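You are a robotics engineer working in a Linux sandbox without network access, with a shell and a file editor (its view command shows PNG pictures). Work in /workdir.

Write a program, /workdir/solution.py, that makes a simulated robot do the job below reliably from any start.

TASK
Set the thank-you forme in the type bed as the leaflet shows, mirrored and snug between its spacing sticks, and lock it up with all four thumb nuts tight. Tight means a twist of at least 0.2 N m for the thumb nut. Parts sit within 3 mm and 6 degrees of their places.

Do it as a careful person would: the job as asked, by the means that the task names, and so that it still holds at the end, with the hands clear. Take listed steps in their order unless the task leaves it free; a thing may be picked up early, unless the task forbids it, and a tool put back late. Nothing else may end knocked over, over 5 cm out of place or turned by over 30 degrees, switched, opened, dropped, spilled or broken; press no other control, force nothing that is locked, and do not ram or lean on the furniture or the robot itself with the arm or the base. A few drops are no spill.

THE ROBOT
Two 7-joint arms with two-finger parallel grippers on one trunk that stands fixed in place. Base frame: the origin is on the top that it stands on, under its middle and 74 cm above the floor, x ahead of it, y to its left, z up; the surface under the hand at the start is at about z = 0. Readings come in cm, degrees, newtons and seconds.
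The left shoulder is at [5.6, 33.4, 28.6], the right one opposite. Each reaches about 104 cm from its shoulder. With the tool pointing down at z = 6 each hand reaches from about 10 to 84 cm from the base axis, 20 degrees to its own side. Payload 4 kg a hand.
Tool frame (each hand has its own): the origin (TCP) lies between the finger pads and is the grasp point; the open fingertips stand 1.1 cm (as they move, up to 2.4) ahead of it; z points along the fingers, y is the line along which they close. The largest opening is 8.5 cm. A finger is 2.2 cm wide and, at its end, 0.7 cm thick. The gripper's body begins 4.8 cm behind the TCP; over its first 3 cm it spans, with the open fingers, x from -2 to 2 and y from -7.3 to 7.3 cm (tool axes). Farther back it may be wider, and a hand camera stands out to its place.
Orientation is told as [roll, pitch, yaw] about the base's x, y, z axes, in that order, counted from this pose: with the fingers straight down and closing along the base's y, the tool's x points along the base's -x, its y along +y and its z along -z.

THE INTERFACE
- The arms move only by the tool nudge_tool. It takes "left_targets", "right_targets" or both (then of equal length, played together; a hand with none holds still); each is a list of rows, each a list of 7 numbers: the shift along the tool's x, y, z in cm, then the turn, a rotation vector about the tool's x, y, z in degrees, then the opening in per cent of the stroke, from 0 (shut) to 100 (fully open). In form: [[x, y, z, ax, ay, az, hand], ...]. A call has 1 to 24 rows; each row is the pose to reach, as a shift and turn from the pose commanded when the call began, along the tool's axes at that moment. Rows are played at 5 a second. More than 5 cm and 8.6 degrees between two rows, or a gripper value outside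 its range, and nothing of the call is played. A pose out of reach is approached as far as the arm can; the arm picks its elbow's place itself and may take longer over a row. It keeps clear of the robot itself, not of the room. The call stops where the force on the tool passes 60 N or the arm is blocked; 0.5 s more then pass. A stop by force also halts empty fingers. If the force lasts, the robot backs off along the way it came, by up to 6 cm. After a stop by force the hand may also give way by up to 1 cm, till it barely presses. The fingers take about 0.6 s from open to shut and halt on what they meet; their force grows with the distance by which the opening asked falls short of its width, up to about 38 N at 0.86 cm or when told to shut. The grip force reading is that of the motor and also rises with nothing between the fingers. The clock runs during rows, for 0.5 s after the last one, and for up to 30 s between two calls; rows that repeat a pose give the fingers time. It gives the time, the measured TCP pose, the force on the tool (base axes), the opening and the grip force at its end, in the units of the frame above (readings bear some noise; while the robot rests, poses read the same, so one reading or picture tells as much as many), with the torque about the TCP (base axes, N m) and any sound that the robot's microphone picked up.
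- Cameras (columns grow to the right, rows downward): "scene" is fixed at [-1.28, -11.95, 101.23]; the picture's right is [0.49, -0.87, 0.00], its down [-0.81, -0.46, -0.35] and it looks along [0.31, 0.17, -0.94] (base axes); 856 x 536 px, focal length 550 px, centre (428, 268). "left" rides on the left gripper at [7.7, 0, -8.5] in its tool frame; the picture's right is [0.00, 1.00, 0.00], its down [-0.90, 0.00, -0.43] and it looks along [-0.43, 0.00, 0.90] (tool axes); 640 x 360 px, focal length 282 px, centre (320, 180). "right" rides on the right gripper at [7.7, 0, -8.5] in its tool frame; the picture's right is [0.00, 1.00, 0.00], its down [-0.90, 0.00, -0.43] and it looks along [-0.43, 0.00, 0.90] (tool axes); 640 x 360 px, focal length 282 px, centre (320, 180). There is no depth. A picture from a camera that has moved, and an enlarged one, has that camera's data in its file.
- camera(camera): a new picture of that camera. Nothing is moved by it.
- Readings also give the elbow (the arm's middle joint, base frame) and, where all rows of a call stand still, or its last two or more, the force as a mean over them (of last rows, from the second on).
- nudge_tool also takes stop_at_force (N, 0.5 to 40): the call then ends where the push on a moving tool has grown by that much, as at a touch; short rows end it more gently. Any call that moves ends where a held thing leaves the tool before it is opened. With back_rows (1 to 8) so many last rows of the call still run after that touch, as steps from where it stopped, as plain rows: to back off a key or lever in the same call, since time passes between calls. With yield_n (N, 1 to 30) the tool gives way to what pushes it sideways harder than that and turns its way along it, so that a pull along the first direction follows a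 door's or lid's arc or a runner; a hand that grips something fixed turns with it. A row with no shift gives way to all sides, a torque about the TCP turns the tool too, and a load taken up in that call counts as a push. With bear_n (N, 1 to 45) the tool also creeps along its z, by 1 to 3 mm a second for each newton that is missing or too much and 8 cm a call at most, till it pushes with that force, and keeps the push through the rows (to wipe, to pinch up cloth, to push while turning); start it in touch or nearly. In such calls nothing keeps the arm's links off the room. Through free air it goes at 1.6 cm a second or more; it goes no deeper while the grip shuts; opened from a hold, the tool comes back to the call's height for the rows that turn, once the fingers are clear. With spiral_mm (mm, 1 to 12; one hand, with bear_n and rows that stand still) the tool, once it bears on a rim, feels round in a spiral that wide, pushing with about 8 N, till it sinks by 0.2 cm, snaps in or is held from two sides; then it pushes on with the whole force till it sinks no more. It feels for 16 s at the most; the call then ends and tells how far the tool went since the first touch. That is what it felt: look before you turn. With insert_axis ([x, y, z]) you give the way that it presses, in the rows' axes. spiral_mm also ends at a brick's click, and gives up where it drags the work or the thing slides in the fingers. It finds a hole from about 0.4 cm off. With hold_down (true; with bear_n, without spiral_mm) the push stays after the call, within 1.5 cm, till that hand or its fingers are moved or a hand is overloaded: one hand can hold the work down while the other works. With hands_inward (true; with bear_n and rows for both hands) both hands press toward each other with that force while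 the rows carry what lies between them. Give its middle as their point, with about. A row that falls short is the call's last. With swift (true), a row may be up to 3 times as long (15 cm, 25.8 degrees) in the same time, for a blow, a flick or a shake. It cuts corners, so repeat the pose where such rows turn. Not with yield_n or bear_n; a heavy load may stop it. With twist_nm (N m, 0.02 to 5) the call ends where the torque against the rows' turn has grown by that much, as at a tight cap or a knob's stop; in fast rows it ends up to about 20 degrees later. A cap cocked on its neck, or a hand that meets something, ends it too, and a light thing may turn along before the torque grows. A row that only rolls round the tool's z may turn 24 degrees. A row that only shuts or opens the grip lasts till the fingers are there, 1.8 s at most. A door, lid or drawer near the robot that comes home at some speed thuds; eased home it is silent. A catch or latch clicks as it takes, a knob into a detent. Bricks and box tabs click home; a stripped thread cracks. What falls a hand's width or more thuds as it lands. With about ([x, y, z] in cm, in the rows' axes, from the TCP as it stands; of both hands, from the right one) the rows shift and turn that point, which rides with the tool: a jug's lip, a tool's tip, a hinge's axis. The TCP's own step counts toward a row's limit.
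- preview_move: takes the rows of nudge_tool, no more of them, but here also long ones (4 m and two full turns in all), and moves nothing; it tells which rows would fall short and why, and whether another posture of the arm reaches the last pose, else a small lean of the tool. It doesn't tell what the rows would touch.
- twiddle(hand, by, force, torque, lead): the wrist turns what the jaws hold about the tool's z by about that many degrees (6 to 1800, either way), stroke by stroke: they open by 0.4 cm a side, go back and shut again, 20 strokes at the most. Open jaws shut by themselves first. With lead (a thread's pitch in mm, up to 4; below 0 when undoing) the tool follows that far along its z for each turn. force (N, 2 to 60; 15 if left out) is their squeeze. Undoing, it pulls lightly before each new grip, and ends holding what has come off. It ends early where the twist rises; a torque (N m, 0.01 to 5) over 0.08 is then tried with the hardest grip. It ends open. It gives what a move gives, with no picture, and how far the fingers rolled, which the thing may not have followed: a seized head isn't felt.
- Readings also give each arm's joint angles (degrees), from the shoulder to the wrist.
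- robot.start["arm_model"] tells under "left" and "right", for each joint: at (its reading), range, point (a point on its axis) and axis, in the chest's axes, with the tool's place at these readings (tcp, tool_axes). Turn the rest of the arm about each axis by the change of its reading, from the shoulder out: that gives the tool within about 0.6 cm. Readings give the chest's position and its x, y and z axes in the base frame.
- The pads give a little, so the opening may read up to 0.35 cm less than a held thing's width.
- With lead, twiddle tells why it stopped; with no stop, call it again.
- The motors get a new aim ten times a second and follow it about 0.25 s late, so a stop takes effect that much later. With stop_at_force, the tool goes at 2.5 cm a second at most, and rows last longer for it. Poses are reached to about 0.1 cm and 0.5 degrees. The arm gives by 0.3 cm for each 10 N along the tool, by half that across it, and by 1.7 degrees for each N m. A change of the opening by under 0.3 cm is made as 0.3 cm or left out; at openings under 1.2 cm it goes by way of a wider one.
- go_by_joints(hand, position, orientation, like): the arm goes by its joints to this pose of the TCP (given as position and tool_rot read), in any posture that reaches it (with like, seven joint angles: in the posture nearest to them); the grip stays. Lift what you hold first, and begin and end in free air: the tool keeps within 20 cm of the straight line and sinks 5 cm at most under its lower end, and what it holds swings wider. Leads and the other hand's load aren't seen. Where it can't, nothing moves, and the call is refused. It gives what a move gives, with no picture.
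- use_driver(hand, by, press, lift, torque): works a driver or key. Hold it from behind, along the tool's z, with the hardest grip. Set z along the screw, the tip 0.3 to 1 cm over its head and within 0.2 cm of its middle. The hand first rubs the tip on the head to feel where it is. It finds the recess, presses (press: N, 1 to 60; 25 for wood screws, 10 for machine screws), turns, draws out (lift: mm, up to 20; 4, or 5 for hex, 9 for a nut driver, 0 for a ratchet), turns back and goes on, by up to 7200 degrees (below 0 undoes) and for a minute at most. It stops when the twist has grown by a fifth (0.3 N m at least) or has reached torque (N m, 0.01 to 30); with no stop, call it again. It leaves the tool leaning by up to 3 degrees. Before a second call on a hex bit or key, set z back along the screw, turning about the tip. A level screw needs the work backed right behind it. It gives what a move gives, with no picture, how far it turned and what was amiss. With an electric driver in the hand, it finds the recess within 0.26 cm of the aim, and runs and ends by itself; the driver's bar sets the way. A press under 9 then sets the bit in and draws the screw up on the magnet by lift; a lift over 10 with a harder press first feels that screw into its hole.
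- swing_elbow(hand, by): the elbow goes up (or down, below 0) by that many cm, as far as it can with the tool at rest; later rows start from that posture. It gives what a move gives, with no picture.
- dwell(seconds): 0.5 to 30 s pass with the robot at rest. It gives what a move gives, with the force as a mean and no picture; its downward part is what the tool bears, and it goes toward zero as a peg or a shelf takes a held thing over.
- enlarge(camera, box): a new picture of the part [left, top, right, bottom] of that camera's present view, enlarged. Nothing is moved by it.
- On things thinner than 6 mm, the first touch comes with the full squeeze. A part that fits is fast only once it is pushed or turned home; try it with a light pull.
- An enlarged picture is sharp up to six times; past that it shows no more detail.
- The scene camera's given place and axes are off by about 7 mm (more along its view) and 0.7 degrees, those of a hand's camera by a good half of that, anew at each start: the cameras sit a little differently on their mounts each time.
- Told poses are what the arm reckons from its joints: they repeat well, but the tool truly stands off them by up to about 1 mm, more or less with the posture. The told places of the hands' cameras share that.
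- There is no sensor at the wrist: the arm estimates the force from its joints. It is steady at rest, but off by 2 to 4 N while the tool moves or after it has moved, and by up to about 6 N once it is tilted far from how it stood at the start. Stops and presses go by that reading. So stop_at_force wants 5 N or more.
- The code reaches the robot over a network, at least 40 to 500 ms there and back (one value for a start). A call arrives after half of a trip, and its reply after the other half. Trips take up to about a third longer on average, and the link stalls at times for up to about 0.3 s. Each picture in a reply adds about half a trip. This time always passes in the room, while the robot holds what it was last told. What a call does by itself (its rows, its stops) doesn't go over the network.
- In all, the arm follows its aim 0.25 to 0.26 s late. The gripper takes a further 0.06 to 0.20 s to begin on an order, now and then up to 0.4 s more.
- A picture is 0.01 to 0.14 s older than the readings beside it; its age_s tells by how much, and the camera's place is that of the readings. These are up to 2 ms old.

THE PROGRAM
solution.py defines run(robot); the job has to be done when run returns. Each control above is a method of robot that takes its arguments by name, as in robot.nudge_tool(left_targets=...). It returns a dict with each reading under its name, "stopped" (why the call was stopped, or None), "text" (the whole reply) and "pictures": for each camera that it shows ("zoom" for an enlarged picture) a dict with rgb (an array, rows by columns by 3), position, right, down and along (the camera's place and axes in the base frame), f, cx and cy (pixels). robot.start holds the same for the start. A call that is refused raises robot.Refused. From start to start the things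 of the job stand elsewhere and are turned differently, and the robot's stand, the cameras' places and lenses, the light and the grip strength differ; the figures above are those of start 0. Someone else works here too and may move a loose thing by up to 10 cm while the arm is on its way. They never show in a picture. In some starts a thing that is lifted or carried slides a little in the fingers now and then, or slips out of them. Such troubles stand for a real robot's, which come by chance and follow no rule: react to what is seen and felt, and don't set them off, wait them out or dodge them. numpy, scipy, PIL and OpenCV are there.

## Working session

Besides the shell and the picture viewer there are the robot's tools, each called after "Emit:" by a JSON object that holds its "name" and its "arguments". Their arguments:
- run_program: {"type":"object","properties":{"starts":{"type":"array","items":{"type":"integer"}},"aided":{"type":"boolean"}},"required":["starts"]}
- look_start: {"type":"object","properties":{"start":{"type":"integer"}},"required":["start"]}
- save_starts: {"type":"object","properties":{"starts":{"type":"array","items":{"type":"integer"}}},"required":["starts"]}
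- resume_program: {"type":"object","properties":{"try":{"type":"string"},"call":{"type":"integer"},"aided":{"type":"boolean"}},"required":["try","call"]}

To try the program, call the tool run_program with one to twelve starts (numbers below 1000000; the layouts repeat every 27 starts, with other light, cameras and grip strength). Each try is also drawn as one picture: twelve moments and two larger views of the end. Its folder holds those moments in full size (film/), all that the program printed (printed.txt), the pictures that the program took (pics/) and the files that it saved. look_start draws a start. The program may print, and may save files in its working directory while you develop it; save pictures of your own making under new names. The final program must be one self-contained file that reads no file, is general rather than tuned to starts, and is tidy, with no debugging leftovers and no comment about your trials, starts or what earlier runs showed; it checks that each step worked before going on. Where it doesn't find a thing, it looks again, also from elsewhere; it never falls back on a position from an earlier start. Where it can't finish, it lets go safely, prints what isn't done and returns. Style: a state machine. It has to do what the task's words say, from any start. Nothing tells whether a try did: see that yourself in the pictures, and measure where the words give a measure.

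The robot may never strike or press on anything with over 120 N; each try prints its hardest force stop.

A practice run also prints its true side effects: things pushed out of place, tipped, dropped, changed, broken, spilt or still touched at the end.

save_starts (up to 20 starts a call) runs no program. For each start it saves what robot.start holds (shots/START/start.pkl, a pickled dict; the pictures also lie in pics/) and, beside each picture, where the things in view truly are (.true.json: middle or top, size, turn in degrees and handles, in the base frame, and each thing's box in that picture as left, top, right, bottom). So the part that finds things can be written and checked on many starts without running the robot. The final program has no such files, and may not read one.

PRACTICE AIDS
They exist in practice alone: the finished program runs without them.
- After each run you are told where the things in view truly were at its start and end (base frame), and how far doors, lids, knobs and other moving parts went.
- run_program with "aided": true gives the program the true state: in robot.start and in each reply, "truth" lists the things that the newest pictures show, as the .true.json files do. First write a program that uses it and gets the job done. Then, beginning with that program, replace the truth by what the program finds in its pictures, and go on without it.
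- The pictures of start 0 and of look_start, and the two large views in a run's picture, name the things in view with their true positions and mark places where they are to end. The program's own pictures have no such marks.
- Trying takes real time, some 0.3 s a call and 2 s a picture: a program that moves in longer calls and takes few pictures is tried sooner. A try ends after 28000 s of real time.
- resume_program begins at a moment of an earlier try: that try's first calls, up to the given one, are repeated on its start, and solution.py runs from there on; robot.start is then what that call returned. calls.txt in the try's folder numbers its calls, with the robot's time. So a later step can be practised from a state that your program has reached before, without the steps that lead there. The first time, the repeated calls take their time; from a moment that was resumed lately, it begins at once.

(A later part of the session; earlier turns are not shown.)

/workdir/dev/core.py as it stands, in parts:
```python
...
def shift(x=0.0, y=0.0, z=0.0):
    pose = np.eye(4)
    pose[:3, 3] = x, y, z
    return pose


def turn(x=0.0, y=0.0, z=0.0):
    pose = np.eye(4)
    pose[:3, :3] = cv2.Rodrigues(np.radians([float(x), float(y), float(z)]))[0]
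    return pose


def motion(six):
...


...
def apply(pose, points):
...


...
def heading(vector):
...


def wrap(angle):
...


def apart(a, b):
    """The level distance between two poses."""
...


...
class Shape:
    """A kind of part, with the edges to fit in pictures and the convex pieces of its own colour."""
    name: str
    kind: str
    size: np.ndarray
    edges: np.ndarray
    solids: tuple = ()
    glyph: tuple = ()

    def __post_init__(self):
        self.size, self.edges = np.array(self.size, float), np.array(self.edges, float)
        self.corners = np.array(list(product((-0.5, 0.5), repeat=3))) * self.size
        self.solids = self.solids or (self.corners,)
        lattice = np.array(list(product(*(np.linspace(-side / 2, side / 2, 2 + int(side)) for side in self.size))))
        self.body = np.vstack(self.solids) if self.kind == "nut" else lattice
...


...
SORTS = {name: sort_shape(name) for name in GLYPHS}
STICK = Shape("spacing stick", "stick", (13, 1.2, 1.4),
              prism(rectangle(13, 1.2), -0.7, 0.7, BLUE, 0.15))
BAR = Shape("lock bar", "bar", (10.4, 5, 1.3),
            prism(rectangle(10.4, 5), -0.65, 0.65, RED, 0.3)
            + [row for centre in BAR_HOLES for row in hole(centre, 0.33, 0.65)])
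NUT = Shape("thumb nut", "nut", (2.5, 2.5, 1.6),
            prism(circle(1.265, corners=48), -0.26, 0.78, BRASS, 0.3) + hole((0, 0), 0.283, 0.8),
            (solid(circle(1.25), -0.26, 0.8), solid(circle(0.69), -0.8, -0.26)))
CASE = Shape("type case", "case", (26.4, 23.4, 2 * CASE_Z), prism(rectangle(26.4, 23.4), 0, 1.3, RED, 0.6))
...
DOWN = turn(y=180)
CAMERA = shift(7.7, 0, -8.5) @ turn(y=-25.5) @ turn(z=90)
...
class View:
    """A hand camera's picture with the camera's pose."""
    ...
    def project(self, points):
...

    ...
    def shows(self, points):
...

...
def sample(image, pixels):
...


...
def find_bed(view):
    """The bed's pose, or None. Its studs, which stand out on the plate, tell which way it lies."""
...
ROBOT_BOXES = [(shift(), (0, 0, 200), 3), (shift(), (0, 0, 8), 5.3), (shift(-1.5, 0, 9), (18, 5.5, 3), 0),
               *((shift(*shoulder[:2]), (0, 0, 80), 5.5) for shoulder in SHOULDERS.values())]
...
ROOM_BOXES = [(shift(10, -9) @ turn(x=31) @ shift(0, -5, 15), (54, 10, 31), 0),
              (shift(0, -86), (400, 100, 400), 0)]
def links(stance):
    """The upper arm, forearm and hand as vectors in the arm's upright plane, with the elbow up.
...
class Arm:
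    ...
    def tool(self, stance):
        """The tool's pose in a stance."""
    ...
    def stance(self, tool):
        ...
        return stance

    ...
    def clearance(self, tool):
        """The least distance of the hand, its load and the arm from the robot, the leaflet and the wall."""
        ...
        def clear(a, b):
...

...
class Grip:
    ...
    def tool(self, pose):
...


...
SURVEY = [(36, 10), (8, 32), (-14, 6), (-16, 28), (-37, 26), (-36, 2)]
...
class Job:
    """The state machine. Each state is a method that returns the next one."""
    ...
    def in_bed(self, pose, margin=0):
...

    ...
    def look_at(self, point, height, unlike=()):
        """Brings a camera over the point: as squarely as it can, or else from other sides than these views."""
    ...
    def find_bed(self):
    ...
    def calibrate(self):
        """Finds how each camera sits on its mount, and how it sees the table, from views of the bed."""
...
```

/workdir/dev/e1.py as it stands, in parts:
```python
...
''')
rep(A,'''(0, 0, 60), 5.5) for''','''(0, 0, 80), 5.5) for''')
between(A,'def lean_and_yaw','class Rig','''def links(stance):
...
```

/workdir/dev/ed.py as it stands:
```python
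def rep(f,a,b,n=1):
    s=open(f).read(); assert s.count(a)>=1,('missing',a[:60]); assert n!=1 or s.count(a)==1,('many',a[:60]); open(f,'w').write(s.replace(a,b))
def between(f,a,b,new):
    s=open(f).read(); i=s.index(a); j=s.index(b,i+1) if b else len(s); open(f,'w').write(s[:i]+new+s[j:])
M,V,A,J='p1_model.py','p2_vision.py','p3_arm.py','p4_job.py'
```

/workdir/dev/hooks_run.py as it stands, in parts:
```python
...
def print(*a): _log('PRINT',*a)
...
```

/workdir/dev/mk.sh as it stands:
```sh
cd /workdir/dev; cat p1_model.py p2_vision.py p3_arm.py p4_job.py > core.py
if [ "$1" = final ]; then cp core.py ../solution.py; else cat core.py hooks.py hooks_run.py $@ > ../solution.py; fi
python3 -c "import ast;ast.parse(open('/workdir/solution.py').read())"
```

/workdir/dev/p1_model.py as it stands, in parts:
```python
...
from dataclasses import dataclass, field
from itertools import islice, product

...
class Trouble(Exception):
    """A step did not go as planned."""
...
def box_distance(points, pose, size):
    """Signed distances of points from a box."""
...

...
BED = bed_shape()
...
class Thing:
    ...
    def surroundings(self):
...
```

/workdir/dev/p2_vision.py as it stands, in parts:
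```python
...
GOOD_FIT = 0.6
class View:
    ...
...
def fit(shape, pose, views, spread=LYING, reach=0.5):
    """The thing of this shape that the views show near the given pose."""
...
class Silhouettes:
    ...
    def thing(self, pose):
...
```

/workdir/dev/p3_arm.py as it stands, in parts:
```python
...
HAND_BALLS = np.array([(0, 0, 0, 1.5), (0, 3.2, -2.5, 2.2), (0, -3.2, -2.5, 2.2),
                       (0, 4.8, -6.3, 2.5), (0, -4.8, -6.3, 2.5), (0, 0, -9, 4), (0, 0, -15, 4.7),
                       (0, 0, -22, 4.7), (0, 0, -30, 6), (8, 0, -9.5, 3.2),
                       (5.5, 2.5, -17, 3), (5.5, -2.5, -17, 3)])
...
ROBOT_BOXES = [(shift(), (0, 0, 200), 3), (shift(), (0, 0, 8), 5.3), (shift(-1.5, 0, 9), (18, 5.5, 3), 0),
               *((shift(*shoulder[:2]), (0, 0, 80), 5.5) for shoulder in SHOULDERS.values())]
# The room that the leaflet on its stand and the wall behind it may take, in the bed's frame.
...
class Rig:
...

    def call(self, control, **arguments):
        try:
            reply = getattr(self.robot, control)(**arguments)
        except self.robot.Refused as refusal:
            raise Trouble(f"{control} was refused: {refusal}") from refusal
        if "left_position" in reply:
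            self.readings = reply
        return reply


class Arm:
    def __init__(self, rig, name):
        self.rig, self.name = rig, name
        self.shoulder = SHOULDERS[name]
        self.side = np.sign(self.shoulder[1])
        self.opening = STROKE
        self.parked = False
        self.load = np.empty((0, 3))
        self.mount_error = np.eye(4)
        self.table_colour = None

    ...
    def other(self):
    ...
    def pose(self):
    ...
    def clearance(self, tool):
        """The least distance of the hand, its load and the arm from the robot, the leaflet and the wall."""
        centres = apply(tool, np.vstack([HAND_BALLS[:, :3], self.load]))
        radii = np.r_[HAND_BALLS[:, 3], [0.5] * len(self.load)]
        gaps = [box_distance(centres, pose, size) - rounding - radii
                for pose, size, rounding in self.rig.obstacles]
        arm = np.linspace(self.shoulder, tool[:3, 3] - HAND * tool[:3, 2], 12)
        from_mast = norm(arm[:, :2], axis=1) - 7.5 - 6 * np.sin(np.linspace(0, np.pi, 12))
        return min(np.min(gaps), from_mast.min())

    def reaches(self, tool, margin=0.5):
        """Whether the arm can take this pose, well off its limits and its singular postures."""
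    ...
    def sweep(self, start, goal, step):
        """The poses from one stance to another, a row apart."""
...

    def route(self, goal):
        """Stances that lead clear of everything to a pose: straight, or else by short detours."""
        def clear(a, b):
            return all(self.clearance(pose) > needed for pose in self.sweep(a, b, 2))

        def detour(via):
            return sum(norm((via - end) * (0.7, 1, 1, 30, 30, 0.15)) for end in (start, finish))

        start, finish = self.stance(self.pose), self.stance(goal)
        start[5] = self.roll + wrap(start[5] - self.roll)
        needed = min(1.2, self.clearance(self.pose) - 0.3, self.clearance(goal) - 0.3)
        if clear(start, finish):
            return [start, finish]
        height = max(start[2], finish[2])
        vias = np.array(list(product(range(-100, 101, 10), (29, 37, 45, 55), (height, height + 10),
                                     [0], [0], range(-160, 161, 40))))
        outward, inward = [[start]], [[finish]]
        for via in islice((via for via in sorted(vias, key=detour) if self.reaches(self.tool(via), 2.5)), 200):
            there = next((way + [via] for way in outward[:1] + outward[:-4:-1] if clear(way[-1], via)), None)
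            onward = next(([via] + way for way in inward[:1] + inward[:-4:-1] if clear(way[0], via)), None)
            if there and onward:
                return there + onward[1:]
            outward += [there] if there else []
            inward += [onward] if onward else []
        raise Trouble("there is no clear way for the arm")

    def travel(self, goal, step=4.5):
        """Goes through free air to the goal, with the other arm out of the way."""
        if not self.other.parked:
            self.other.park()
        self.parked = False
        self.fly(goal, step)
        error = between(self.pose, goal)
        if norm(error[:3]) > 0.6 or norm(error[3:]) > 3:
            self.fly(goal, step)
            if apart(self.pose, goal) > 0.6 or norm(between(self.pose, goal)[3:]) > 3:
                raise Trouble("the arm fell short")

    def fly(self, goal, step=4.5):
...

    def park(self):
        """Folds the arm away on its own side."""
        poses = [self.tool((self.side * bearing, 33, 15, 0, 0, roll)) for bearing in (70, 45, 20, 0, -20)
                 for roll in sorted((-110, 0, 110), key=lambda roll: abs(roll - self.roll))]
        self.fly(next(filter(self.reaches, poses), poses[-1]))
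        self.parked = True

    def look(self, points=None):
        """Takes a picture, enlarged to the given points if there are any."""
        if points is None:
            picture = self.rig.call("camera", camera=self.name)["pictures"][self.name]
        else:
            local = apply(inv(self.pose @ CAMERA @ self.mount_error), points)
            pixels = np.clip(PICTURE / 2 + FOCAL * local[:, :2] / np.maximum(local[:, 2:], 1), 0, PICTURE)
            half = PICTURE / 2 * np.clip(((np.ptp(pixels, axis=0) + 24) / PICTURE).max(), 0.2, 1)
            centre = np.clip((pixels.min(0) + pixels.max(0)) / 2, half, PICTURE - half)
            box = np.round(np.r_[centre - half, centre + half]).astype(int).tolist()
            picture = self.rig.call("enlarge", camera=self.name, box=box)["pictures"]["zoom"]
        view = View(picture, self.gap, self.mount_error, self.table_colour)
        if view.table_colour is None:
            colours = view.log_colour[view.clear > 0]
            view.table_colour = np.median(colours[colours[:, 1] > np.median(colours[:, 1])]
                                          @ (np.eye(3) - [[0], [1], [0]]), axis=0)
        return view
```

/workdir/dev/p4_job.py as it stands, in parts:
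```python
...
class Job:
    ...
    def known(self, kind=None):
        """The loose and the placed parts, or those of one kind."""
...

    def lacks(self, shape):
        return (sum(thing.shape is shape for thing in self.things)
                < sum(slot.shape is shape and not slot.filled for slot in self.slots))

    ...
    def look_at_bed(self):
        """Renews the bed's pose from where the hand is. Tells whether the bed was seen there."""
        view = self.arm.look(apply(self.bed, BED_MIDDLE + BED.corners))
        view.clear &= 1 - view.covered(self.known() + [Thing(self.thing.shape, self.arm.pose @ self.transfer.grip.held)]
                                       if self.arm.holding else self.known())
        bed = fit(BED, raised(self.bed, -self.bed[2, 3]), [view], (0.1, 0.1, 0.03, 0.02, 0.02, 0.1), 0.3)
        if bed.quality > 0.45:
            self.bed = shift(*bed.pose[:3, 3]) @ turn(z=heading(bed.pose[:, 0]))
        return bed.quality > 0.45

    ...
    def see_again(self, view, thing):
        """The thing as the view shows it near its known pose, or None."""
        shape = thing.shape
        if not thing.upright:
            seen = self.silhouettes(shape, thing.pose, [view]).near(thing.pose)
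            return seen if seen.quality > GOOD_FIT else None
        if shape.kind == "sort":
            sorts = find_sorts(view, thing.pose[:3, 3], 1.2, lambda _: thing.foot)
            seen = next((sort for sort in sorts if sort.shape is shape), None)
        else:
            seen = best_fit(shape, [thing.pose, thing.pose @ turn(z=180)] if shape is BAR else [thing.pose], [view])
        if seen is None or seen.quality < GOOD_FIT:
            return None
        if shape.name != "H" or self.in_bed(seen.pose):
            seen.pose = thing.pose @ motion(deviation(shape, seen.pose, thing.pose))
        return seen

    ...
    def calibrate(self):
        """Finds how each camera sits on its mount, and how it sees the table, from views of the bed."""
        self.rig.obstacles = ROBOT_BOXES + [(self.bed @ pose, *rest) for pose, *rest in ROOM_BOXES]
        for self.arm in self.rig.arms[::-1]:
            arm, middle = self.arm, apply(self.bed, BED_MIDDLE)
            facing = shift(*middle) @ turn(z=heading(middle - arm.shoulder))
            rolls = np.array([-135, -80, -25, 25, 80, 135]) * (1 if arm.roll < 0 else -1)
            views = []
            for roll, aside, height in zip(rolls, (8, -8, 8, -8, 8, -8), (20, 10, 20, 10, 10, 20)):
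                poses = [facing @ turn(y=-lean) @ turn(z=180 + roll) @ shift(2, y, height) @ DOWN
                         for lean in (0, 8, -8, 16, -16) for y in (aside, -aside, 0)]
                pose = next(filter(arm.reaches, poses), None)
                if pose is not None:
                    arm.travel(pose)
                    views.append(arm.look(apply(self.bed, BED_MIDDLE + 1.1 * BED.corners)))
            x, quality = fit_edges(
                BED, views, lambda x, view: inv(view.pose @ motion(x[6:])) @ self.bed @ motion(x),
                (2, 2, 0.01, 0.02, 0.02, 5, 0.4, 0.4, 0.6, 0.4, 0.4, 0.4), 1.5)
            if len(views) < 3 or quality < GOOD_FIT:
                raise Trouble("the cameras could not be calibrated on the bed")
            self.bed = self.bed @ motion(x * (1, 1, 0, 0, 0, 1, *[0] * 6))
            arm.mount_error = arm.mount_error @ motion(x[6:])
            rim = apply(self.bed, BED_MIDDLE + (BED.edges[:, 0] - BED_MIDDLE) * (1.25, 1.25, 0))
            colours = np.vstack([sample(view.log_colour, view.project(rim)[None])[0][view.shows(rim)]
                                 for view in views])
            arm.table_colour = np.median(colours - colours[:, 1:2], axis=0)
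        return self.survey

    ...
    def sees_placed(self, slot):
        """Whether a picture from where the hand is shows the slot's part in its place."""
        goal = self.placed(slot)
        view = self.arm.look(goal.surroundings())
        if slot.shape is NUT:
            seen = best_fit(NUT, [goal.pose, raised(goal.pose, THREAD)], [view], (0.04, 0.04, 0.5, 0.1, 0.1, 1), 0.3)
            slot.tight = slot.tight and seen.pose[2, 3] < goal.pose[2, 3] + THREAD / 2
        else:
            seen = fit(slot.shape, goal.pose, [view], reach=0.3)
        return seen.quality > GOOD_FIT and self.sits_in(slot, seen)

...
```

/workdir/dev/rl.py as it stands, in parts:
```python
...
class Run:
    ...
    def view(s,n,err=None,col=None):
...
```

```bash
        """Sees whether the part sits in its slot."""
        slot = self.slot
        if not self.look_at_bed():
            self.doubt_forme()
        if self.sees_placed(slot):
            return self.accept
        slot.filled = slot.tight = False
        self.jammed = slot.shape is BAR
        return self.lose(slot.shape, self.bed @ slot.pose)

    def accept(self):
        """Books the part as placed. The forme is looked over when it is complete, and again at the end."""
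        self.slot.filled, self.jammed = True, False
        self.things = [thing for thing in self.things if thing is not self.thing]
        if self.slot.shape in (STICK, NUT) and all(slot.done for slot in self.slots if slot.shape is self.slot.shape):
            self.doubt_forme()
        return self.next_step

    def inspect(self):
        """Looks from above whether the bed and the parts in doubt are still in their places."""
        self.look_at(apply(self.bed, (7, 6, PLATE_Z)), 26)
        if not self.look_at_bed():
            found = find_bed(self.arm.look())
            self.bed = self.bed if found is None else found
        for slot in self.slots:
            doubted, slot.doubted = slot.doubted, False
            if doubted and not self.sees_placed(slot):
                slot.filled = False
                return self.lose(slot.shape, self.bed @ slot.pose)
        return self.next_step

    def recover(self):
        """Puts back what the hand still holds, or else frees the hand and has the part looked for."""
        arm = self.arm
        self.rig.call("dwell", seconds=1)
        if arm.holding:
            self.transfer.goal, self.transfer.finish = self.thing.pose, self.put_down
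            return self.carry
        place = arm.pose if arm.opening == 0 or self.thing is None else self.thing.pose
        arm.line(raised(arm.pose, max(0, 12 - arm.pose[2, 3])))
        arm.set_fingers(STROKE)
        if self.slot is None:
            return self.find_bed
        if self.in_bed(place, 6):
            self.doubt_forme()
        return self.lose(self.thing.shape, place) if self.thing else self.next_step

    def finish(self):
        """Sets down what is still held and takes both hands away, open."""
        if self.arm.holding:
            self.arm.feel(raised(self.arm.pose, -CARRY_HEIGHT - 1))
            self.let_go()
        for arm in (self.arm, self.arm.other):
            if not arm.parked:
                arm.line(raised(arm.pose, max(0, 12 - arm.pose[2, 3])))
                arm.opening = STROKE
                arm.park()
        return None


def run(robot):
    Job(robot).run()
E
cat > e2.py <<'E'
from ed import *
rep(M,'import re\n','import re\nfrom contextlib import suppress\n')
rep(M,'import dataclass','import dataclass, field')
rep(M,'''    tries: int = 0
''','''    doubted: bool = False
    tries: int = 0
    failed_grips: list = field(default_factory=list)
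''')
rep(M,'''else lattice
''','''else lattice
        self.boxes = [self.size - (0, 0, 2 * RELIEF), self.size - (0.3, 0.4, 0)] if self.glyph else [self.size]
''')
rep(V,'''    def paint(self, mask, things, value=1):''','''    def paint(self, mask, things):''')
rep(V,', value, shift=4)',', 1, shift=4)')
rep(V,'''    def blobs(self''','''    def covered(self, things):
        """The pixels on these things and close by them."""
        return cv2.dilate(self.paint(np.zeros_like(self.clear), things), np.ones((7, 7), np.uint8))

    def blobs(self''')
rep(V,'''        explained = cv2.dilate(self.paint(np.zeros_like(self.clear), known), np.ones((7, 7), np.uint8))
        mask = cv2.morphologyEx(self.mask(kind) & (1 - explained), cv2.MORPH_OPEN, np.ones((3, 3), np.uint8))
''','''        mask = self.mask(kind) & (1 - self.covered(known))
        mask = cv2.morphologyEx(mask, cv2.MORPH_OPEN, np.ones((3, 3), np.uint8))
''')
between(A,'        stance = self.stance(tool)\n        upper, fore, hand = map','    @property\n    def holding','''        stance = self.stance(tool)
        upper, fore, hand = map(unit, links(stance))
        return (abs(stance[0]) < 115 and abs(stance[5]) < ROLL_LIMIT and upper[0] > 0.2 and hand @ fore > -0.3
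                and wrist_bend(stance) > 0.5 + 0.4 * hand[2] and self.clearance(tool) > margin)

    def strain(self, tool):
        """A cost for a pose that grows toward the arm's limits and toward obstacles."""
        stance = self.stance(tool)
        return (abs(stance[5]) ** 3 / 4e5 + 30 * max(0, 0.4 - wrist_bend(stance))
                + 6 * max(0, 3 - self.clearance(tool)))

''')
rep(A,'''def rows_needed''','''def wrist_bend(stance):
    """The sine of the angle by which the hand hangs below the forearm's line."""
    _, fore, hand = links(stance)
    return (hand[0] * fore[2] - hand[2] * fore[0]) / (HAND * FOREARM)


def rows_needed''')
E
python3 e2.py; sh mk.sh; cat t2.py | head -50
```

```text
      6 lock 0.9;     18 lock 1.0;      2 sort 0.6;     41 sort 0.7;     41 sort 0.8;     17 sort 0.9;      1 sort 1.0;      4 spacing 0.8;     28 spacing 0.9;      2 spacing 1.0;      1 thumb 0.6;      7 thumb 0.9;     59 thumb 1.0;
      8 0.1;      3 0.4;      9 0.5;      3 0.6;     21 0.7;     73 0.8;     76 0.9;     14 1.0;
q0.97 q0.97 q0.89 q0.89 q0.97 q0.97 q0.90 q0.90 q0.97 q0.97 q0.90 q0.90 q0.88 q0.88 q0.96 q0.96 q0.91 q0.90 q0.96 q0.96 q0.90 q0.90 q0.97 q0.97 q0.97 q0.97 q0.96 q0.96 q0.92 q0.92 q0.93 q0.93 q0.91 q0.91 q0.96 q0.96 q0.91 q0.91 q0.96 q0.96 q0.96 q0.96 q0.96 q0.96 q0.91 q0.91 q0.96 q0.96 q0.90 q0.90 from rl import *
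r=Run(9)
for low in (-0.3,-0.25,-0.2,-0.15,-0.1):
  for rad in (1.24,1.265):
    N=Shape("thumb nut", "nut", (2.5, 2.5, 1.6),prism(circle(rad, corners=48), low, 0.78, BRASS, 0.3) + hole((0, 0), 0.283, 0.8))
    o=[]
    for n in (521,550):
        v=r.view(n); tool=r.m[n]['tool']; held=shift(z=2.84-0.8)@DOWN; pads=shift(z=1.9)
        x,q=fit_edges(N,[v],lambda x, view: inv(view.pose) @ tool @ pads @ motion(x) @ inv(pads) @ held,(0.3, 0.03, 0.3, 0.3, 5, 0.3), 0.5); o.append((x[[0,2,4]].round(2).tolist(),round(q,2)))
    for n,p in ((514,shift(41.56,-25.97,0.8)),(545,shift(21.07,-22.93,0.8))):
        t=fit(N,p,[r.view(n)],(1,1,0.5,5,5,1)); o.append((between(p,t.pose)[2:5].round(2).tolist(),round(t.quality,2)))
    print(low,rad,*o)
v=r.view(603); z=r.m[603]['tool'][2,3]-2.84+1.6
s=v.f/apply(inv(v.pose),(*r.m[603]['tool'][:2,3],z))[2]; print((893-652)/2.5/s,(822-723)/2.5/s)
import glob
print([(f.split('/')[3],t['name'],t['tilt']) for f in glob.glob('/workdir/shots/*/pics/*.true.json') for t in (lambda d:d if isinstance(d,list) else d['things'])(json.load(open(f))) if t.get('tilt')])
```

```bash
cd /workdir/dev && cat > e3.py <<'E'
from ed import *
rep(V,'''    def blobs(self''','''    def hide(self, things):
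        """Leaves these things' pixels out of all fits."""
        self.clear = self.clear & (1 - self.covered(things))

    def blobs(self''')
between(J,'        view.clear &= 1 - view.covered(','        bed = fit(BED','''        view.hide(self.known())
        if self.arm.holding:
            view.hide([Thing(self.thing.shape, self.arm.pose @ self.transfer.grip.held)])
''')
rep(J,'''    def lacks(self''','''    def higher_than(self, thing):
        return [other for other in self.known() if other.pose[2, 3] > thing.pose[2, 3] + 0.25]

    def lacks(self''')
rep(J,'''            return seen if seen.quality > GOOD_FIT else None
''','''            return seen if seen.quality > GOOD_FIT else None
        view.hide(self.higher_than(thing))
''')
rep(J,'''        view = self.arm.look(goal.surroundings())
''','''        view = self.arm.look(goal.surroundings())
        view.hide(self.higher_than(goal))
''')
E
python3 e3.py; sh mk.sh; python3 -c "
import json
d=json.load(open('/workdir/shots/7/pics/000_scene.true.json'))
d=d if isinstance(d,list) else d['things']
for t in d[:30]: print({k:v for k,v in t.items() if k in('name','centre','yaw','size','top')})
"; grep -h "^BED" ../runs/012_start7/log.txt; grep -h -m1 "^ case" ../runs/012_start7/log.txt
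```

```text
{'name': 'spacing stick', 'centre': [24.4, 26.4, 0.7], 'size': [13.0, 1.2, 1.4], 'yaw': -127.0}
{'name': 'letter t type', 'centre': [68.3, 43.7, 1.7], 'size': [2.3, 3.4, 2.3], 'yaw': -127.0}
{'name': 'letter h type', 'centre': [81.1, 49.1, 1.7], 'size': [2.8, 3.4, 2.3], 'yaw': 53.0}
{'name': 'letter a type', 'centre': [59.1, 43.1, 1.7], 'size': [2.7, 3.4, 2.3], 'yaw': -124.0}
{'name': 'letter n type', 'centre': [66.4, 52.7, 1.7], 'size': [2.5, 3.4, 2.3], 'yaw': -127.0}
{'name': 'letter k type', 'centre': [70.3, 34.7, 1.7], 'size': [2.6, 3.4, 2.3], 'yaw': 51.0}
{'name': 'spacing stick', 'centre': [24.9, 18.7, 0.7], 'size': [13.0, 1.2, 1.4], 'yaw': -131.0}
{'name': 'heart ornament', 'centre': [75.6, 53.3, 1.7], 'size': [2.2, 3.4, 2.3], 'yaw': -131.0}
{'name': 'letter y type', 'centre': [77.5, 44.3, 1.7], 'size': [3.0, 3.4, 2.3], 'yaw': -127.0}
{'name': 'letter o type', 'centre': [62.7, 47.9, 1.7], 'size': [2.4, 3.4, 2.3], 'yaw': -125.0}
{'name': 'letter u type', 'centre': [64.7, 38.9, 1.7], 'size': [3.2, 3.4, 2.3], 'yaw': 53.0}
{'name': 'heart ornament', 'centre': [70.0, 57.5, 1.7], 'size': [2.2, 3.4, 2.3], 'yaw': 57.0}
{'name': 'spacing stick', 'centre': [30.3, 14.4, 0.7], 'size': [13.0, 1.2, 1.4], 'yaw': -131.0}
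{'name': 'lock bar', 'centre': [41.7, 12.4, 0.7], 'size': [10.4, 5.0, 1.3], 'yaw': -70.0}
{'name': 'lock bar', 'centre': [36.8, -2.7, 0.7], 'size': [10.4, 5.0, 1.3], 'yaw': 34.0}
{'name': 'thumb nut', 'centre': [17.2, 25.6, 0.8], 'size': [2.5, 2.5, 1.6], 'yaw': -129.0}
BED 48.179003146099646 17.521072228756342 45.082784268312814
 case (70.19 46.16 0.01 y53.1 t0.0) found ['A', 'E', 'H', 'K', 'N', 'O', 'R', 'T', 'U', 'Y', 'b nut', 'b nut', 'b nut', 'b nut', 'heart', 'heart', 'k bar', 'k bar', 'stick', 'stick', 'stick']
```

```bash
cd /workdir/dev && cat > lay.py <<'E'
from core import *
import pickle,json,glob
out={}
for k in range(20):
    s=pickle.load(open('/workdir/shots/%d/start.pkl'%k,'rb')); T=[]; bed=None; vs=[]
    for c in ('scene','left','right'):
        d=json.load(open('/workdir/shots/%d/pics/000_%s.true.json'%(k,c))); d=d if isinstance(d,list) else d['things']
        for t in d:
            n=t['name']; n=n.split()[1].upper() if n.startswith('letter') else 'heart' if 'heart' in n else n
            if (n in SORTS or n in('spacing stick','lock bar','thumb nut')) and all(norm(np.subtract(t['centre'],u[1][:3,3]))>1.5 for u in T):
                z={'spacing stick':.7,'lock bar':.65,'thumb nut':.8}.get(n,1.65)
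                T.append((n,shift(*t['centre'][:2],z)@turn(z=t['yaw']+180)))
        v=View(s['pictures'][c],8.5,np.eye(4),None)
        if c=='scene': v.clear[2:-2,2:-2]=1
        pts=np.array([u[1][:3,3]*(1,1,0)+o for u in T if u[0] in('thumb nut','spacing stick') for o in ((3,0,0),(-3,0,0),(0,3,0),(0,-3,0))]); pts=pts[v.shows(pts)]
        if len(pts)<3: continue
        col=sample(v.log_colour,v.project(pts)[None])[0]; v.table_colour=np.median(col-col[:,1:2],0); vs.append(v)
    for v in vs:
        b=find_bed(v)
        if b is not None: bed=b
    for v in vs:
        for p,l,w in v.blobs('nut',1):
            if 2<l<4.5 and (bed is None or (inv(bed)@p)[1,3]>-9) and all(apart(p,u[1])>2.5 for u in T): T.append(('thumb nut',shift(*p[:2,3],.8)))
    case=None
    for f in glob.glob('/workdir/runs/01[2-9]_start%d/snap.pkl'%k):
        sn=[x for x in pickle.load(open(f,'rb')).values()]
        bed=np.array(sn[0]['bed']); sn=[x for x in sn if x['state']=='choose']
        if sn:
            case=np.array(sn[0]['case'])
            for n,p in sn[0]['things']:
                if all(apart(np.array(p),u[1])>2.2 for u in T): T.append((n,np.array(p)))
    so=[p for n,p in T if n in SORTS]
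    if case is None and so:
        (x,y),(l,w),yaw=cv2.minAreaRect(np.float32([p[:2,3] for p in so])); case=shift(x,y)@turn(z=yaw+90*(w>l))
    out[k]=bed,case,T
    print(k,None if bed is None else (bed[:2,3].round(),round(heading(bed[:,0]))),len(so),[p[:2,3].round().astype(int).tolist() for n,p in T if n=='thumb nut'],[p[:2,3].round().astype(int).tolist() for n,p in T if n=='lock bar'])
pickle.dump(out,open('lay.pkl','wb'))
E
python3 lay.py
```

```text
0 (array([47., -4.]), 90) 12 [[21, -23], [36, -37], [34, -31], [41, -26]] [[50, -10], [51, -23]]
1 (array([38.,  7.]), 45) 12 [[2, 8], [11, -4], [17, -7], [22, -4], [75, 113], [80, 112], [91, 96], [95, 91], [124, 70]] [[22, 28], [9, 20]]
2 (array([41., 10.]), 45) 12 [[2, 11], [24, -10], [26, -2], [13, -1]] [[30, 5], [4, -10]]
3 (array([41., 17.]), 45) 12 [[5, 19], [7, 11], [10, 6], [32, 8]] [[21, 40], [18, -10]]
4 (array([42., -9.]), 90) 12 [[31, -41], [16, -32], [15, -30], [39, -22], [30, -31], [29, -39], [42, -24], [32, -33]] [[9, -18], [55, -39]]
5 (array([45., 14.]), 45) 10 [[27, 5], [-5, 46], [12, 11], [26, 8], [16, 3], [25, -5], [26, -8]] [[29, 32], [19, -15]]
6 (array([45.,  7.]), 45) 12 [[9, 10], [14, -8], [24, -8], [22, 0], [107, 98]] [[26, 31], [37, -6]]
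7 (array([48., 18.]), 45) 12 [[17, 26], [20, 10], [29, 0], [24, -4]] [[42, 12], [37, -3]]
8 (array([41., -9.]), 90) 10 [[22, -36], [37, -43], [-2, 95], [46, -33], [33, -34]] [[38, -19], [0, -15]]
9 (array([52., 14.]), 45) 10 [[18, 7], [34, 7], [24, 6], [28, 0], [34, 5], [28, -3]] [[45, 9], [42, -1]]
10 None 10 [[11, 0], [31, 4], [13, 7]] [[40, 6], [27, -19]]
11 None 10 [[8, -8], [17, -13], [14, -16]] [[30, -3], [6, -18]]
12 None 10 [[7, 13], [25, -5], [19, -11], [33, -15]] [[36, -2], [8, -10]]
13 (array([42., -9.]), 90) 10 [[18, -39], [35, -39], [42, -34], [38, -28], [13, 98]] [[40, -19], [16, -8]]
14 (array([41., 10.]), 44) 10 [[12, -8], [7, 7], [24, -1]] [[35, 2], [33, 37]]
15 (array([36., 17.]), 45) 10 [[17, 3], [6, 9], [15, 7]] [[24, 38], [26, -4]]
16 (array([47., -4.]), 90) 10 [[19, -28], [34, -35], [35, -31], [42, -25], [41, 105]] [[21, 1], [44, -16]]
17 (array([42., -8.]), 90) 10 [[15, -35], [27, -37], [37, -39], [41, -28]] [[41, -19], [54, -34]]
18 (array([46., -4.]), 90) 10 [[18, -33], [29, -33], [39, -31], [51, -27]] [[47, -16], [39, -45]]
19 (array([46., -3.]), 91) 10 [[18, -26], [44, -27], [49, -27]] [[51, -15], [58, -26]]
```

```bash
cd /workdir/dev && cat > dry.py <<'E'
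from core import *
import core,pickle,sys,time
LAY=pickle.load(open('lay.pkl','rb')); SH={x.name:x for x in [*SORTS.values(),STICK,BAR,NUT]}
class Fake:
    class Refused(Exception): pass
    def __init__(s,k):
        s.start=pickle.load(open('/workdir/shots/%d/start.pkl'%k,'rb')); s.start.pop('pictures'); s.r=dict(s.start); s.rows=0; s.minc=99; s.minup=9
    def nudge_tool(s,**a):
        h='left' if 'left_targets' in a else 'right'; arm=s.job.rig.arms[h=='right']; P=arm.pose; last=P; roll=arm.roll
        for row in a[h+'_targets']:
            p=P@motion(row); w=between(last,p); last=p; s.rows+=1
            if norm(w[:3])>5 or norm(w[3:])>8.6: raise s.Refused('row too long %s'%w.round(1))
            st=arm.stance(p); roll+=wrap(st[5]-roll); s.minc=min(s.minc,arm.clearance(p)); s.minup=min(s.minup,links(st)[0][0]/42)
            if abs(roll)>175: print('   ROLL',roll)
        r=s.r=dict(s.r); r[h+'_position']=p[:3,3]; r[h+'_tool_rot']=Rotation.from_matrix((p@inv(DOWN))[:3,:3]).as_euler('xyz',degrees=True)
        r[h+'_joint angles']=[0]*6+[-arm.side*roll]; r[h+'_elbow']=arm.shoulder+apply(turn(z=st[0]),links(st)[0]); r['stopped']=None
        r[h+'_finger_gap']=row[6]*.085 or (s.job.transfer.grip.width if s.hold else 0)
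        return r
    def swing_elbow(s,**a): return s.r
    def dwell(s,**a): return s.r
    def twiddle(s,**a): return dict(s.r,stopped='torque asked')
class FV:
    def __init__(s,pose=None): s.pose=pose
    def mask(s,k): return np.ones((9,9),np.uint8)
    def project(s,p): return np.full((len(p),2),4.)
def make(k):
    f=Fake(k); j=f.job=Job(f); bed,case,T=LAY[k]; f.hold=True
    if bed is None: bed=shift(*case[:2,3])@turn(z=45)@shift(-36,-5)
    j.bed=bed; j.case=Thing(CASE,case); j.rig.obstacles = ROBOT_BOXES + [(j.bed @ pose, *rest) for pose, *rest in ROOM_BOXES]
    j.things=[Thing(SH[n],p.copy()) for n,p in T if abs(p[1,3])<70 and not(n=='thumb nut' and p[1,3]>40)]; j.survey_views=[FV()]
    for a in j.rig.arms: a.look=lambda p=None,a=a:FV(a.pose@CAMERA)
    j.look_at_bed=lambda:True; j.see_again=lambda v,t:Thing(t.shape,t.pose); j.measure_hold=lambda:None; j.sees_placed=lambda s:True
    return f,j
def drive(f,j,until=lambda:False):
    st=j.next_step; ev=[]
    while st and not until():
        if st==j.search:
            if j.thing: ev.append('NOPLAN %s %s'%(j.slot.label,j.thing.pose[:3,3].round()))
            j.slot.filled=j.slot.tight=True; st=j.next_step
        if st==j.pick:
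            t=j.transfer; lean=np.degrees(np.arccos(min(1,-t.grip.tool(j.thing.pose)[2,2]))); l2=np.degrees(np.arccos(min(1,-t.grip.tool(t.goal)[2,2])))
            if not j.in_bed(t.goal) or lean>1 or t.opening-t.grip.width<1.3 and t.finish!=j.slide_sort: ev.append('%s:%s%d%s%s'%(j.thing.shape.name[-3:],t.arm.name[0],round(lean),'' if j.in_bed(t.goal) else '>%d'%round(l2),'' if t.opening-t.grip.width>1.3 else '(%.1f)'%(t.opening-t.grip.width)))
        try: st=st()
        except Trouble as e: ev.append('TROUBLE %s %s %s'%(st.__name__,j.slot.label,e)); break
    return ev
if __name__=='__main__':
  for k in map(int,sys.argv[1:]):
    t0=time.time(); f,j=make(k); ev=[]; n=[]
    def fe(sh,views,*a): n.append(len(views)); raise StopIteration
    for arm in j.rig.arms[::-1]:
        core.fit_edges=fe; A=j.rig.arms
        class L(list):
            def __getitem__(s,i): return [arm] if isinstance(i,slice) else list.__getitem__(s,i)
        j.rig.arms=L(A)
        try: j.calibrate()
        except StopIteration: pass
        j.rig.arms=A
    for sp in SURVEY:
        try: j.look_at(apply(j.bed,(*sp,0)),34)
        except Trouble as e: ev.append('survey %s %s'%(apply(j.bed,(*sp,0))[:2].round(),str(e)[:12]))
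    ev+=drive(f,j)
    print(k,n,'rows',f.rows,'minc %.1f up %.2f t%.0f'%(f.minc,f.minup,time.time()-t0),'park',[a.pose[:2,3].round().tolist() for a in j.rig.arms][1],*ev,flush=True)
E
export OMP_NUM_THREADS=1; (python3 dry.py 0 1 2 3 4 5 6 7 8 9 > /tmp/a.txt 2>&1 &) ; python3 dry.py 10 11 12 13 14 15 16 17 18 19 > /tmp/b.txt 2>&1; sleep 20; cat /tmp/a.txt /tmp/b.txt
```

```text
0 [6, 6] rows 3023 minc 0.2 up 0.21 t15 park [17.0, -64.0] N:r5 art:r15 ick:r5
Traceback (most recent call last):
  File "/workdir/dev/dry.py", line 55, in <module>
    try: j.calibrate()
         ~~~~~~~~~~~^^
  File "/workdir/dev/core.py", line 1433, in calibrate
    arm.travel(pose)
    ~~~~~~~~~~^^^^^^
  File "/workdir/dev/core.py", line 876, in travel
    self.other.park()
    ~~~~~~~~~~~~~~~^^
  File "/workdir/dev/core.py", line 905, in park
    self.fly(next(filter(self.reaches, poses), poses[-1]))
    ~~~~~~~~^^^^^^^^^^^^^^^^^^^^^^^^^^^^^^^^^^^^^^^^^^^^^^
  File "/workdir/dev/core.py", line 886, in fly
    way = self.route(goal)
  File "/workdir/dev/core.py", line 871, in route
    raise Trouble("there is no clear way for the arm")
core.Trouble: there is no clear way for the arm
10 [6, 6] rows 2772 minc -2.1 up 0.21 t13 park [37.0, -22.0] survey [ 1. 11.] no camera ca ick:r5 H:l5 ick:l35 art:l5 art:l5 ick:l10 nut:l15>15
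Traceback (most recent call last):
  File "/workdir/dev/dry.py", line 55, in <module>
    try: j.calibrate()
         ~~~~~~~~~~~^^
  File "/workdir/dev/core.py", line 1433, in calibrate
    arm.travel(pose)
    ~~~~~~~~~~^^^^^^
  File "/workdir/dev/core.py", line 876, in travel
    self.other.park()
    ~~~~~~~~~~~~~~~^^
  File "/workdir/dev/core.py", line 905, in park
    self.fly(next(filter(self.reaches, poses), poses[-1]))
    ~~~~~~~~^^^^^^^^^^^^^^^^^^^^^^^^^^^^^^^^^^^^^^^^^^^^^^
  File "/workdir/dev/core.py", line 886, in fly
    way = self.route(goal)
  File "/workdir/dev/core.py", line 871, in route
    raise Trouble("there is no clear way for the arm")
core.Trouble: there is no clear way for the arm
```

```bash
cd /workdir/dev && cat > e4.py <<'E'
from ed import *
rep(A,'''(0, 0, 80), 5.5) for''','''(0, 0, 60), 5.5) for''')
between(A,'    def route(self','    def travel(self','''    def route(self, goal):
        """Stances that lead clear of everything to a pose: straight, or else by short detours."""
        def needed(pose):
            return min(1.5, *(clearance - 0.4 + 0.1 * norm(pose[:3, 3] - end[:3, 3]) for end, clearance in ends))

        def clear(a, b):
            return all(self.clearance(pose) > needed(pose) for pose in self.sweep(a, b, 2))

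        def detour(via):
            return sum(norm((via - end) * (0.7, 1, 1, 30, 30, 0.15)) for end in (start, finish))

        ends = [(end, self.clearance(end)) for end in (self.pose, goal)]
        start, finish = self.stance(self.pose), self.stance(goal)
        start[5] = self.roll + wrap(start[5] - self.roll)
        if clear(start, finish):
            return [start, finish]
        heights = np.unique(4 * np.ceil(np.array([start[2], finish[2], start[2] + 8]) / 4))
        grid = np.array(list(product(range(-100, 101, 10), (29, 37, 45, 55), heights, [0], [0], range(-160, 161, 40))))
        vias = (via for via in sorted(grid, key=detour) if self.reaches(self.tool(via), 2.5))
        outward, inward = [[start]], [[finish]]
        for via in chain([start + (0, 0, 6, 0, 0, 0)], islice(vias, 300)):
            there = next((way + [via] for way in outward[:2] + outward[:1:-1][:3] if clear(way[-1], via)), None)
            onward = next(([via] + way for way in inward[:2] + inward[:1:-1][:3] if clear(way[0], via)), None)
            if there and onward:
                return there + onward[1:]
            outward += [there] if there else []
            inward += [onward] if onward else []
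        raise Trouble("there is no clear way for the arm")

''')
rep(M,'import islice','import chain, islice')
between(A,'    def park(self','    def look(self','''    def rest_poses(self):
        """Poses in which the arm is folded away on its own side, the most remote first."""
        poses = (self.tool((self.side * bearing, 29, 13, 0, 0, roll)) for bearing in range(70, -60, -10)
                 for roll in sorted((-110, 0, 110), key=lambda roll: abs(roll - self.roll)))
        return (pose for pose in poses if self.reaches(pose, 1.5))

    def reserve_rest(self):
        """Marks the room that the arm takes when it is parked, for the other arm to keep out of."""
        bearing = self.stance(next(self.rest_poses(), self.pose))[0]
        self.rest = [(shift(*self.shoulder) @ turn(z=bearing) @ shift(16), (32, 0, 100), 7)]

    def park(self):
        self.fly(next(self.rest_poses(), self.pose))
        self.parked = True

''')
rep(A,'''        self.parked = False
        self.load''','''        self.parked = False
        self.rest = []
        self.load''')
rep(A,'''in self.rig.obstacles]
        arm =''','''in self.rig.obstacles + self.other.rest]
        arm =''')
rep(A,'''    def call(self''','''    def learn_room(self, bed):
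        self.obstacles = ROBOT_BOXES + [(bed @ pose, size, rounding) for pose, size, rounding in ROOM_BOXES]
        for arm in self.arms:
            arm.reserve_rest()

    def call(self''')
rep(J,'''self.rig.obstacles = ROBOT_BOXES + [(self.bed @ pose, *rest) for pose, *rest in ROOM_BOXES]''','self.rig.learn_room(self.bed)')
for f in('dry.py','hooks_run.py'): rep(f,'j.rig.obstacles = ROBOT_BOXES + [(j.bed @ pose, *rest) for pose, *rest in ROOM_BOXES]','j.rig.learn_room(j.bed)')
E
python3 e4.py; sh mk.sh; cat > dry.sh <<'E'
export OMP_NUM_THREADS=1 OPENBLAS_NUM_THREADS=1; python3 ${1:-dry.py} 0 1 2 3 4 5 6 7 8 9 > /tmp/a.txt 2>&1 & python3 ${1:-dry.py} 10 11 12 13 14 15 16 17 18 19 > /tmp/b.txt 2>&1; wait; cat /tmp/a.txt /tmp/b.txt
E
sh dry.sh
```

```text
0 [6, 6] rows 3027 minc 0.2 up 0.21 t15 park [16.0, -60.0] N:r5 art:r15 ick:r5
Traceback (most recent call last):
  File "/workdir/dev/dry.py", line 55, in <module>
    try: j.calibrate()
         ~~~~~~~~~~~^^
  File "/workdir/dev/core.py", line 1450, in calibrate
    arm.travel(pose)
    ~~~~~~~~~~^^^^^^
  File "/workdir/dev/core.py", line 885, in travel
    self.other.park()
    ~~~~~~~~~~~~~~~^^
  File "/workdir/dev/core.py", line 922, in park
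    self.fly(next(self.rest_poses(), self.pose))
    ~~~~~~~~^^^^^^^^^^^^^^^^^^^^^^^^^^^^^^^^^^^^
  File "/workdir/dev/core.py", line 895, in fly
    way = self.route(goal)
  File "/workdir/dev/core.py", line 880, in route
    raise Trouble("there is no clear way for the arm")
core.Trouble: there is no clear way for the arm
10 [6, 6] rows 2888 minc -2.1 up 0.21 t13 park [35.0, -28.0] survey [ 1. 11.] no camera ca ick:r5 H:l5 ick:l35 art:l5 art:l5 ick:l10 bar:r10>10 nut:l15>15
Traceback (most recent call last):
  File "/workdir/dev/dry.py", line 55, in <module>
    try: j.calibrate()
         ~~~~~~~~~~~^^
  File "/workdir/dev/core.py", line 1450, in calibrate
    arm.travel(pose)
    ~~~~~~~~~~^^^^^^
  File "/workdir/dev/core.py", line 885, in travel
    self.other.park()
    ~~~~~~~~~~~~~~~^^
  File "/workdir/dev/core.py", line 922, in park
    self.fly(next(self.rest_poses(), self.pose))
    ~~~~~~~~^^^^^^^^^^^^^^^^^^^^^^^^^^^^^^^^^^^^
  File "/workdir/dev/core.py", line 895, in fly
    way = self.route(goal)
  File "/workdir/dev/core.py", line 880, in route
    raise Trouble("there is no clear way for the arm")
core.Trouble: there is no clear way for the arm
```

```bash
cd /workdir/dev && cat > x4.py <<'E'
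from dry import *
for k in (1,2,6,10,11):
    f,j=make(k); a=j.rig.arms[1]
    c=apply(a.pose,HAND_BALLS[:,:3])
    print(k,a.pose[:3,3],a.stance(a.pose).round(),[round((box_distance(c,p,s)-r-HAND_BALLS[:,3]).min(),1) for p,s,r in j.rig.obstacles[-2:]], 'left',j.rig.arms[0].pose[:3,3],round(j.rig.arms[0].clearance(j.rig.arms[0].pose),1))
    print('  ',[(b,[round(a.clearance(a.tool((-b,29,13,0,0,r))),1) for r in(-110,0,110)]) for b in (70,50,20,10,0,-10)])
E
python3 x4.py | sed 's/np.float64//g'
```

```text
1 [37.5   2.86 27.14] [ 49.  48.  27.   0.  -0. 131.] [(16.6), (27.3)] left [45.9  47.09 25.06] 26.0
   [(70, [(-1.7), (-6.2), (-3.0)]), (50, [(-5.2), (-9.5), (-5.5)]), (20, [(-3.1), (-6.3), (-1.8)]), (10, [(-0.5), (-3.1), (0.7)]), (0, [(2.3), (1.0), (3.9)]), (-10, [(4.7), (0.2), (2.8)])]
2 [37.11  6.2  33.58] [ 52.  50.  34.   0.  -0. 128.] [(22.0), (29.8)] left [39.84 48.45 29.36] 22.7
   [(70, [(-2.2), (-6.6), (-3.5)]), (50, [(-5.6), (-10.0), (-5.9)]), (20, [(-3.5), (-6.7), (-2.2)]), (10, [(-0.8), (-3.4), (0.3)]), (0, [(2.0), (0.7), (3.6)]), (-10, [(5.2), (4.9), (7.4)])]
6 [37.54  1.99 28.25] [ 48.  47.  28.   0.  -0. 132.] [(20.8), (31.6)] left [44.4  60.76 25.18] 26.0
   [(70, [(2.9), (-1.5), (1.7)]), (50, [(-0.5), (-4.8), (-0.8)]), (20, [(1.6), (-1.5), (2.9)]), (10, [(4.3), (1.7), (5.5)]), (0, [(7.1), (5.8), (8.7)]), (-10, [(9.5), (5.0), (7.7)])]
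10 [37.19  5.42 27.27] [ 51.  49.  27.   0.   0. 129.] [(15.5), (26.0)] left [46.65 60.12 25.37] 26.0
   [(70, [(-5.4), (-9.8), (-6.7)]), (50, [(-8.8), (-13.2), (-9.1)]), (20, [(-6.7), (-9.8), (-5.4)]), (10, [(-4.0), (-6.6), (-2.9)]), (0, [(-1.2), (-2.5), (0.4)]), (-10, [(2.1), (2.1), (4.3)])]
11 [37.14  5.95 26.78] [ 51.  50.  27.  -0.   0. 129.] [(10.2), (20.2)] left [50.02 56.23 25.5 ] 26.0
   [(70, [(-11.6), (-16.1), (-12.9)]), (50, [(-15.1), (-19.4), (-15.4)]), (20, [(-12.9), (-16.1), (-11.6)]), (10, [(-10.2), (-12.8), (-9.1)]), (0, [(-7.4), (-8.7), (-5.8)]), (-10, [(-4.2), (-4.2), (-2.0)])]
```

```bash
cd /workdir/dev && cat > x4.py <<'E'
from dry import *
f,j=make(1); a=j.rig.arms[1]
g=next(a.rest_poses()); print(a.stance(g).round(),a.clearance(g))
for b in (0,10,20,30,40,50): print(b,[[round(float(a.clearance(a.tool((b,rad,16,0,0,r)))),1) for r in(-160,-120,-40,40,120)] for rad in (29,37)],a.reaches(a.tool((b,29,16,0,0,-120)),2.5))
print(links((0,29,16,0,0,0))[0]/42,links((0,29,13,0,0,0))[0]/42)
E
python3 x4.py
```

```text
[  0.  29.  13.   0.   0. 110.] 3.888021876838849
0 [[3.0, 2.7, -1.3, 2.1, 3.9], [-2.6, -2.9, -7.0, -3.1, -1.8]] False
10 [[6.1, 5.4, 2.8, -0.1, 2.7], [-0.6, -1.1, -3.7, -3.0, -3.9]] False
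20 [[5.1, 2.2, 0.8, 3.7, 2.4], [-1.9, -4.9, -2.1, -3.6, -3.0]] False
30 [[4.0, 3.0, 0.9, 3.0, 4.9], [-0.8, 0.0, -1.1, -0.5, 1.4]] False
40 [[6.3, 6.7, 5.8, 6.3, 8.6], [4.8, 4.5, 5.1, 5.1, 6.3]] False
50 [[10.3, 11.3, 11.0, 10.7, 12.6], [10.4, 9.3, 10.7, 11.0, 11.4]] False
[0.18159527 0.         0.98579447] [0.2499555  0.         0.97071614]
```

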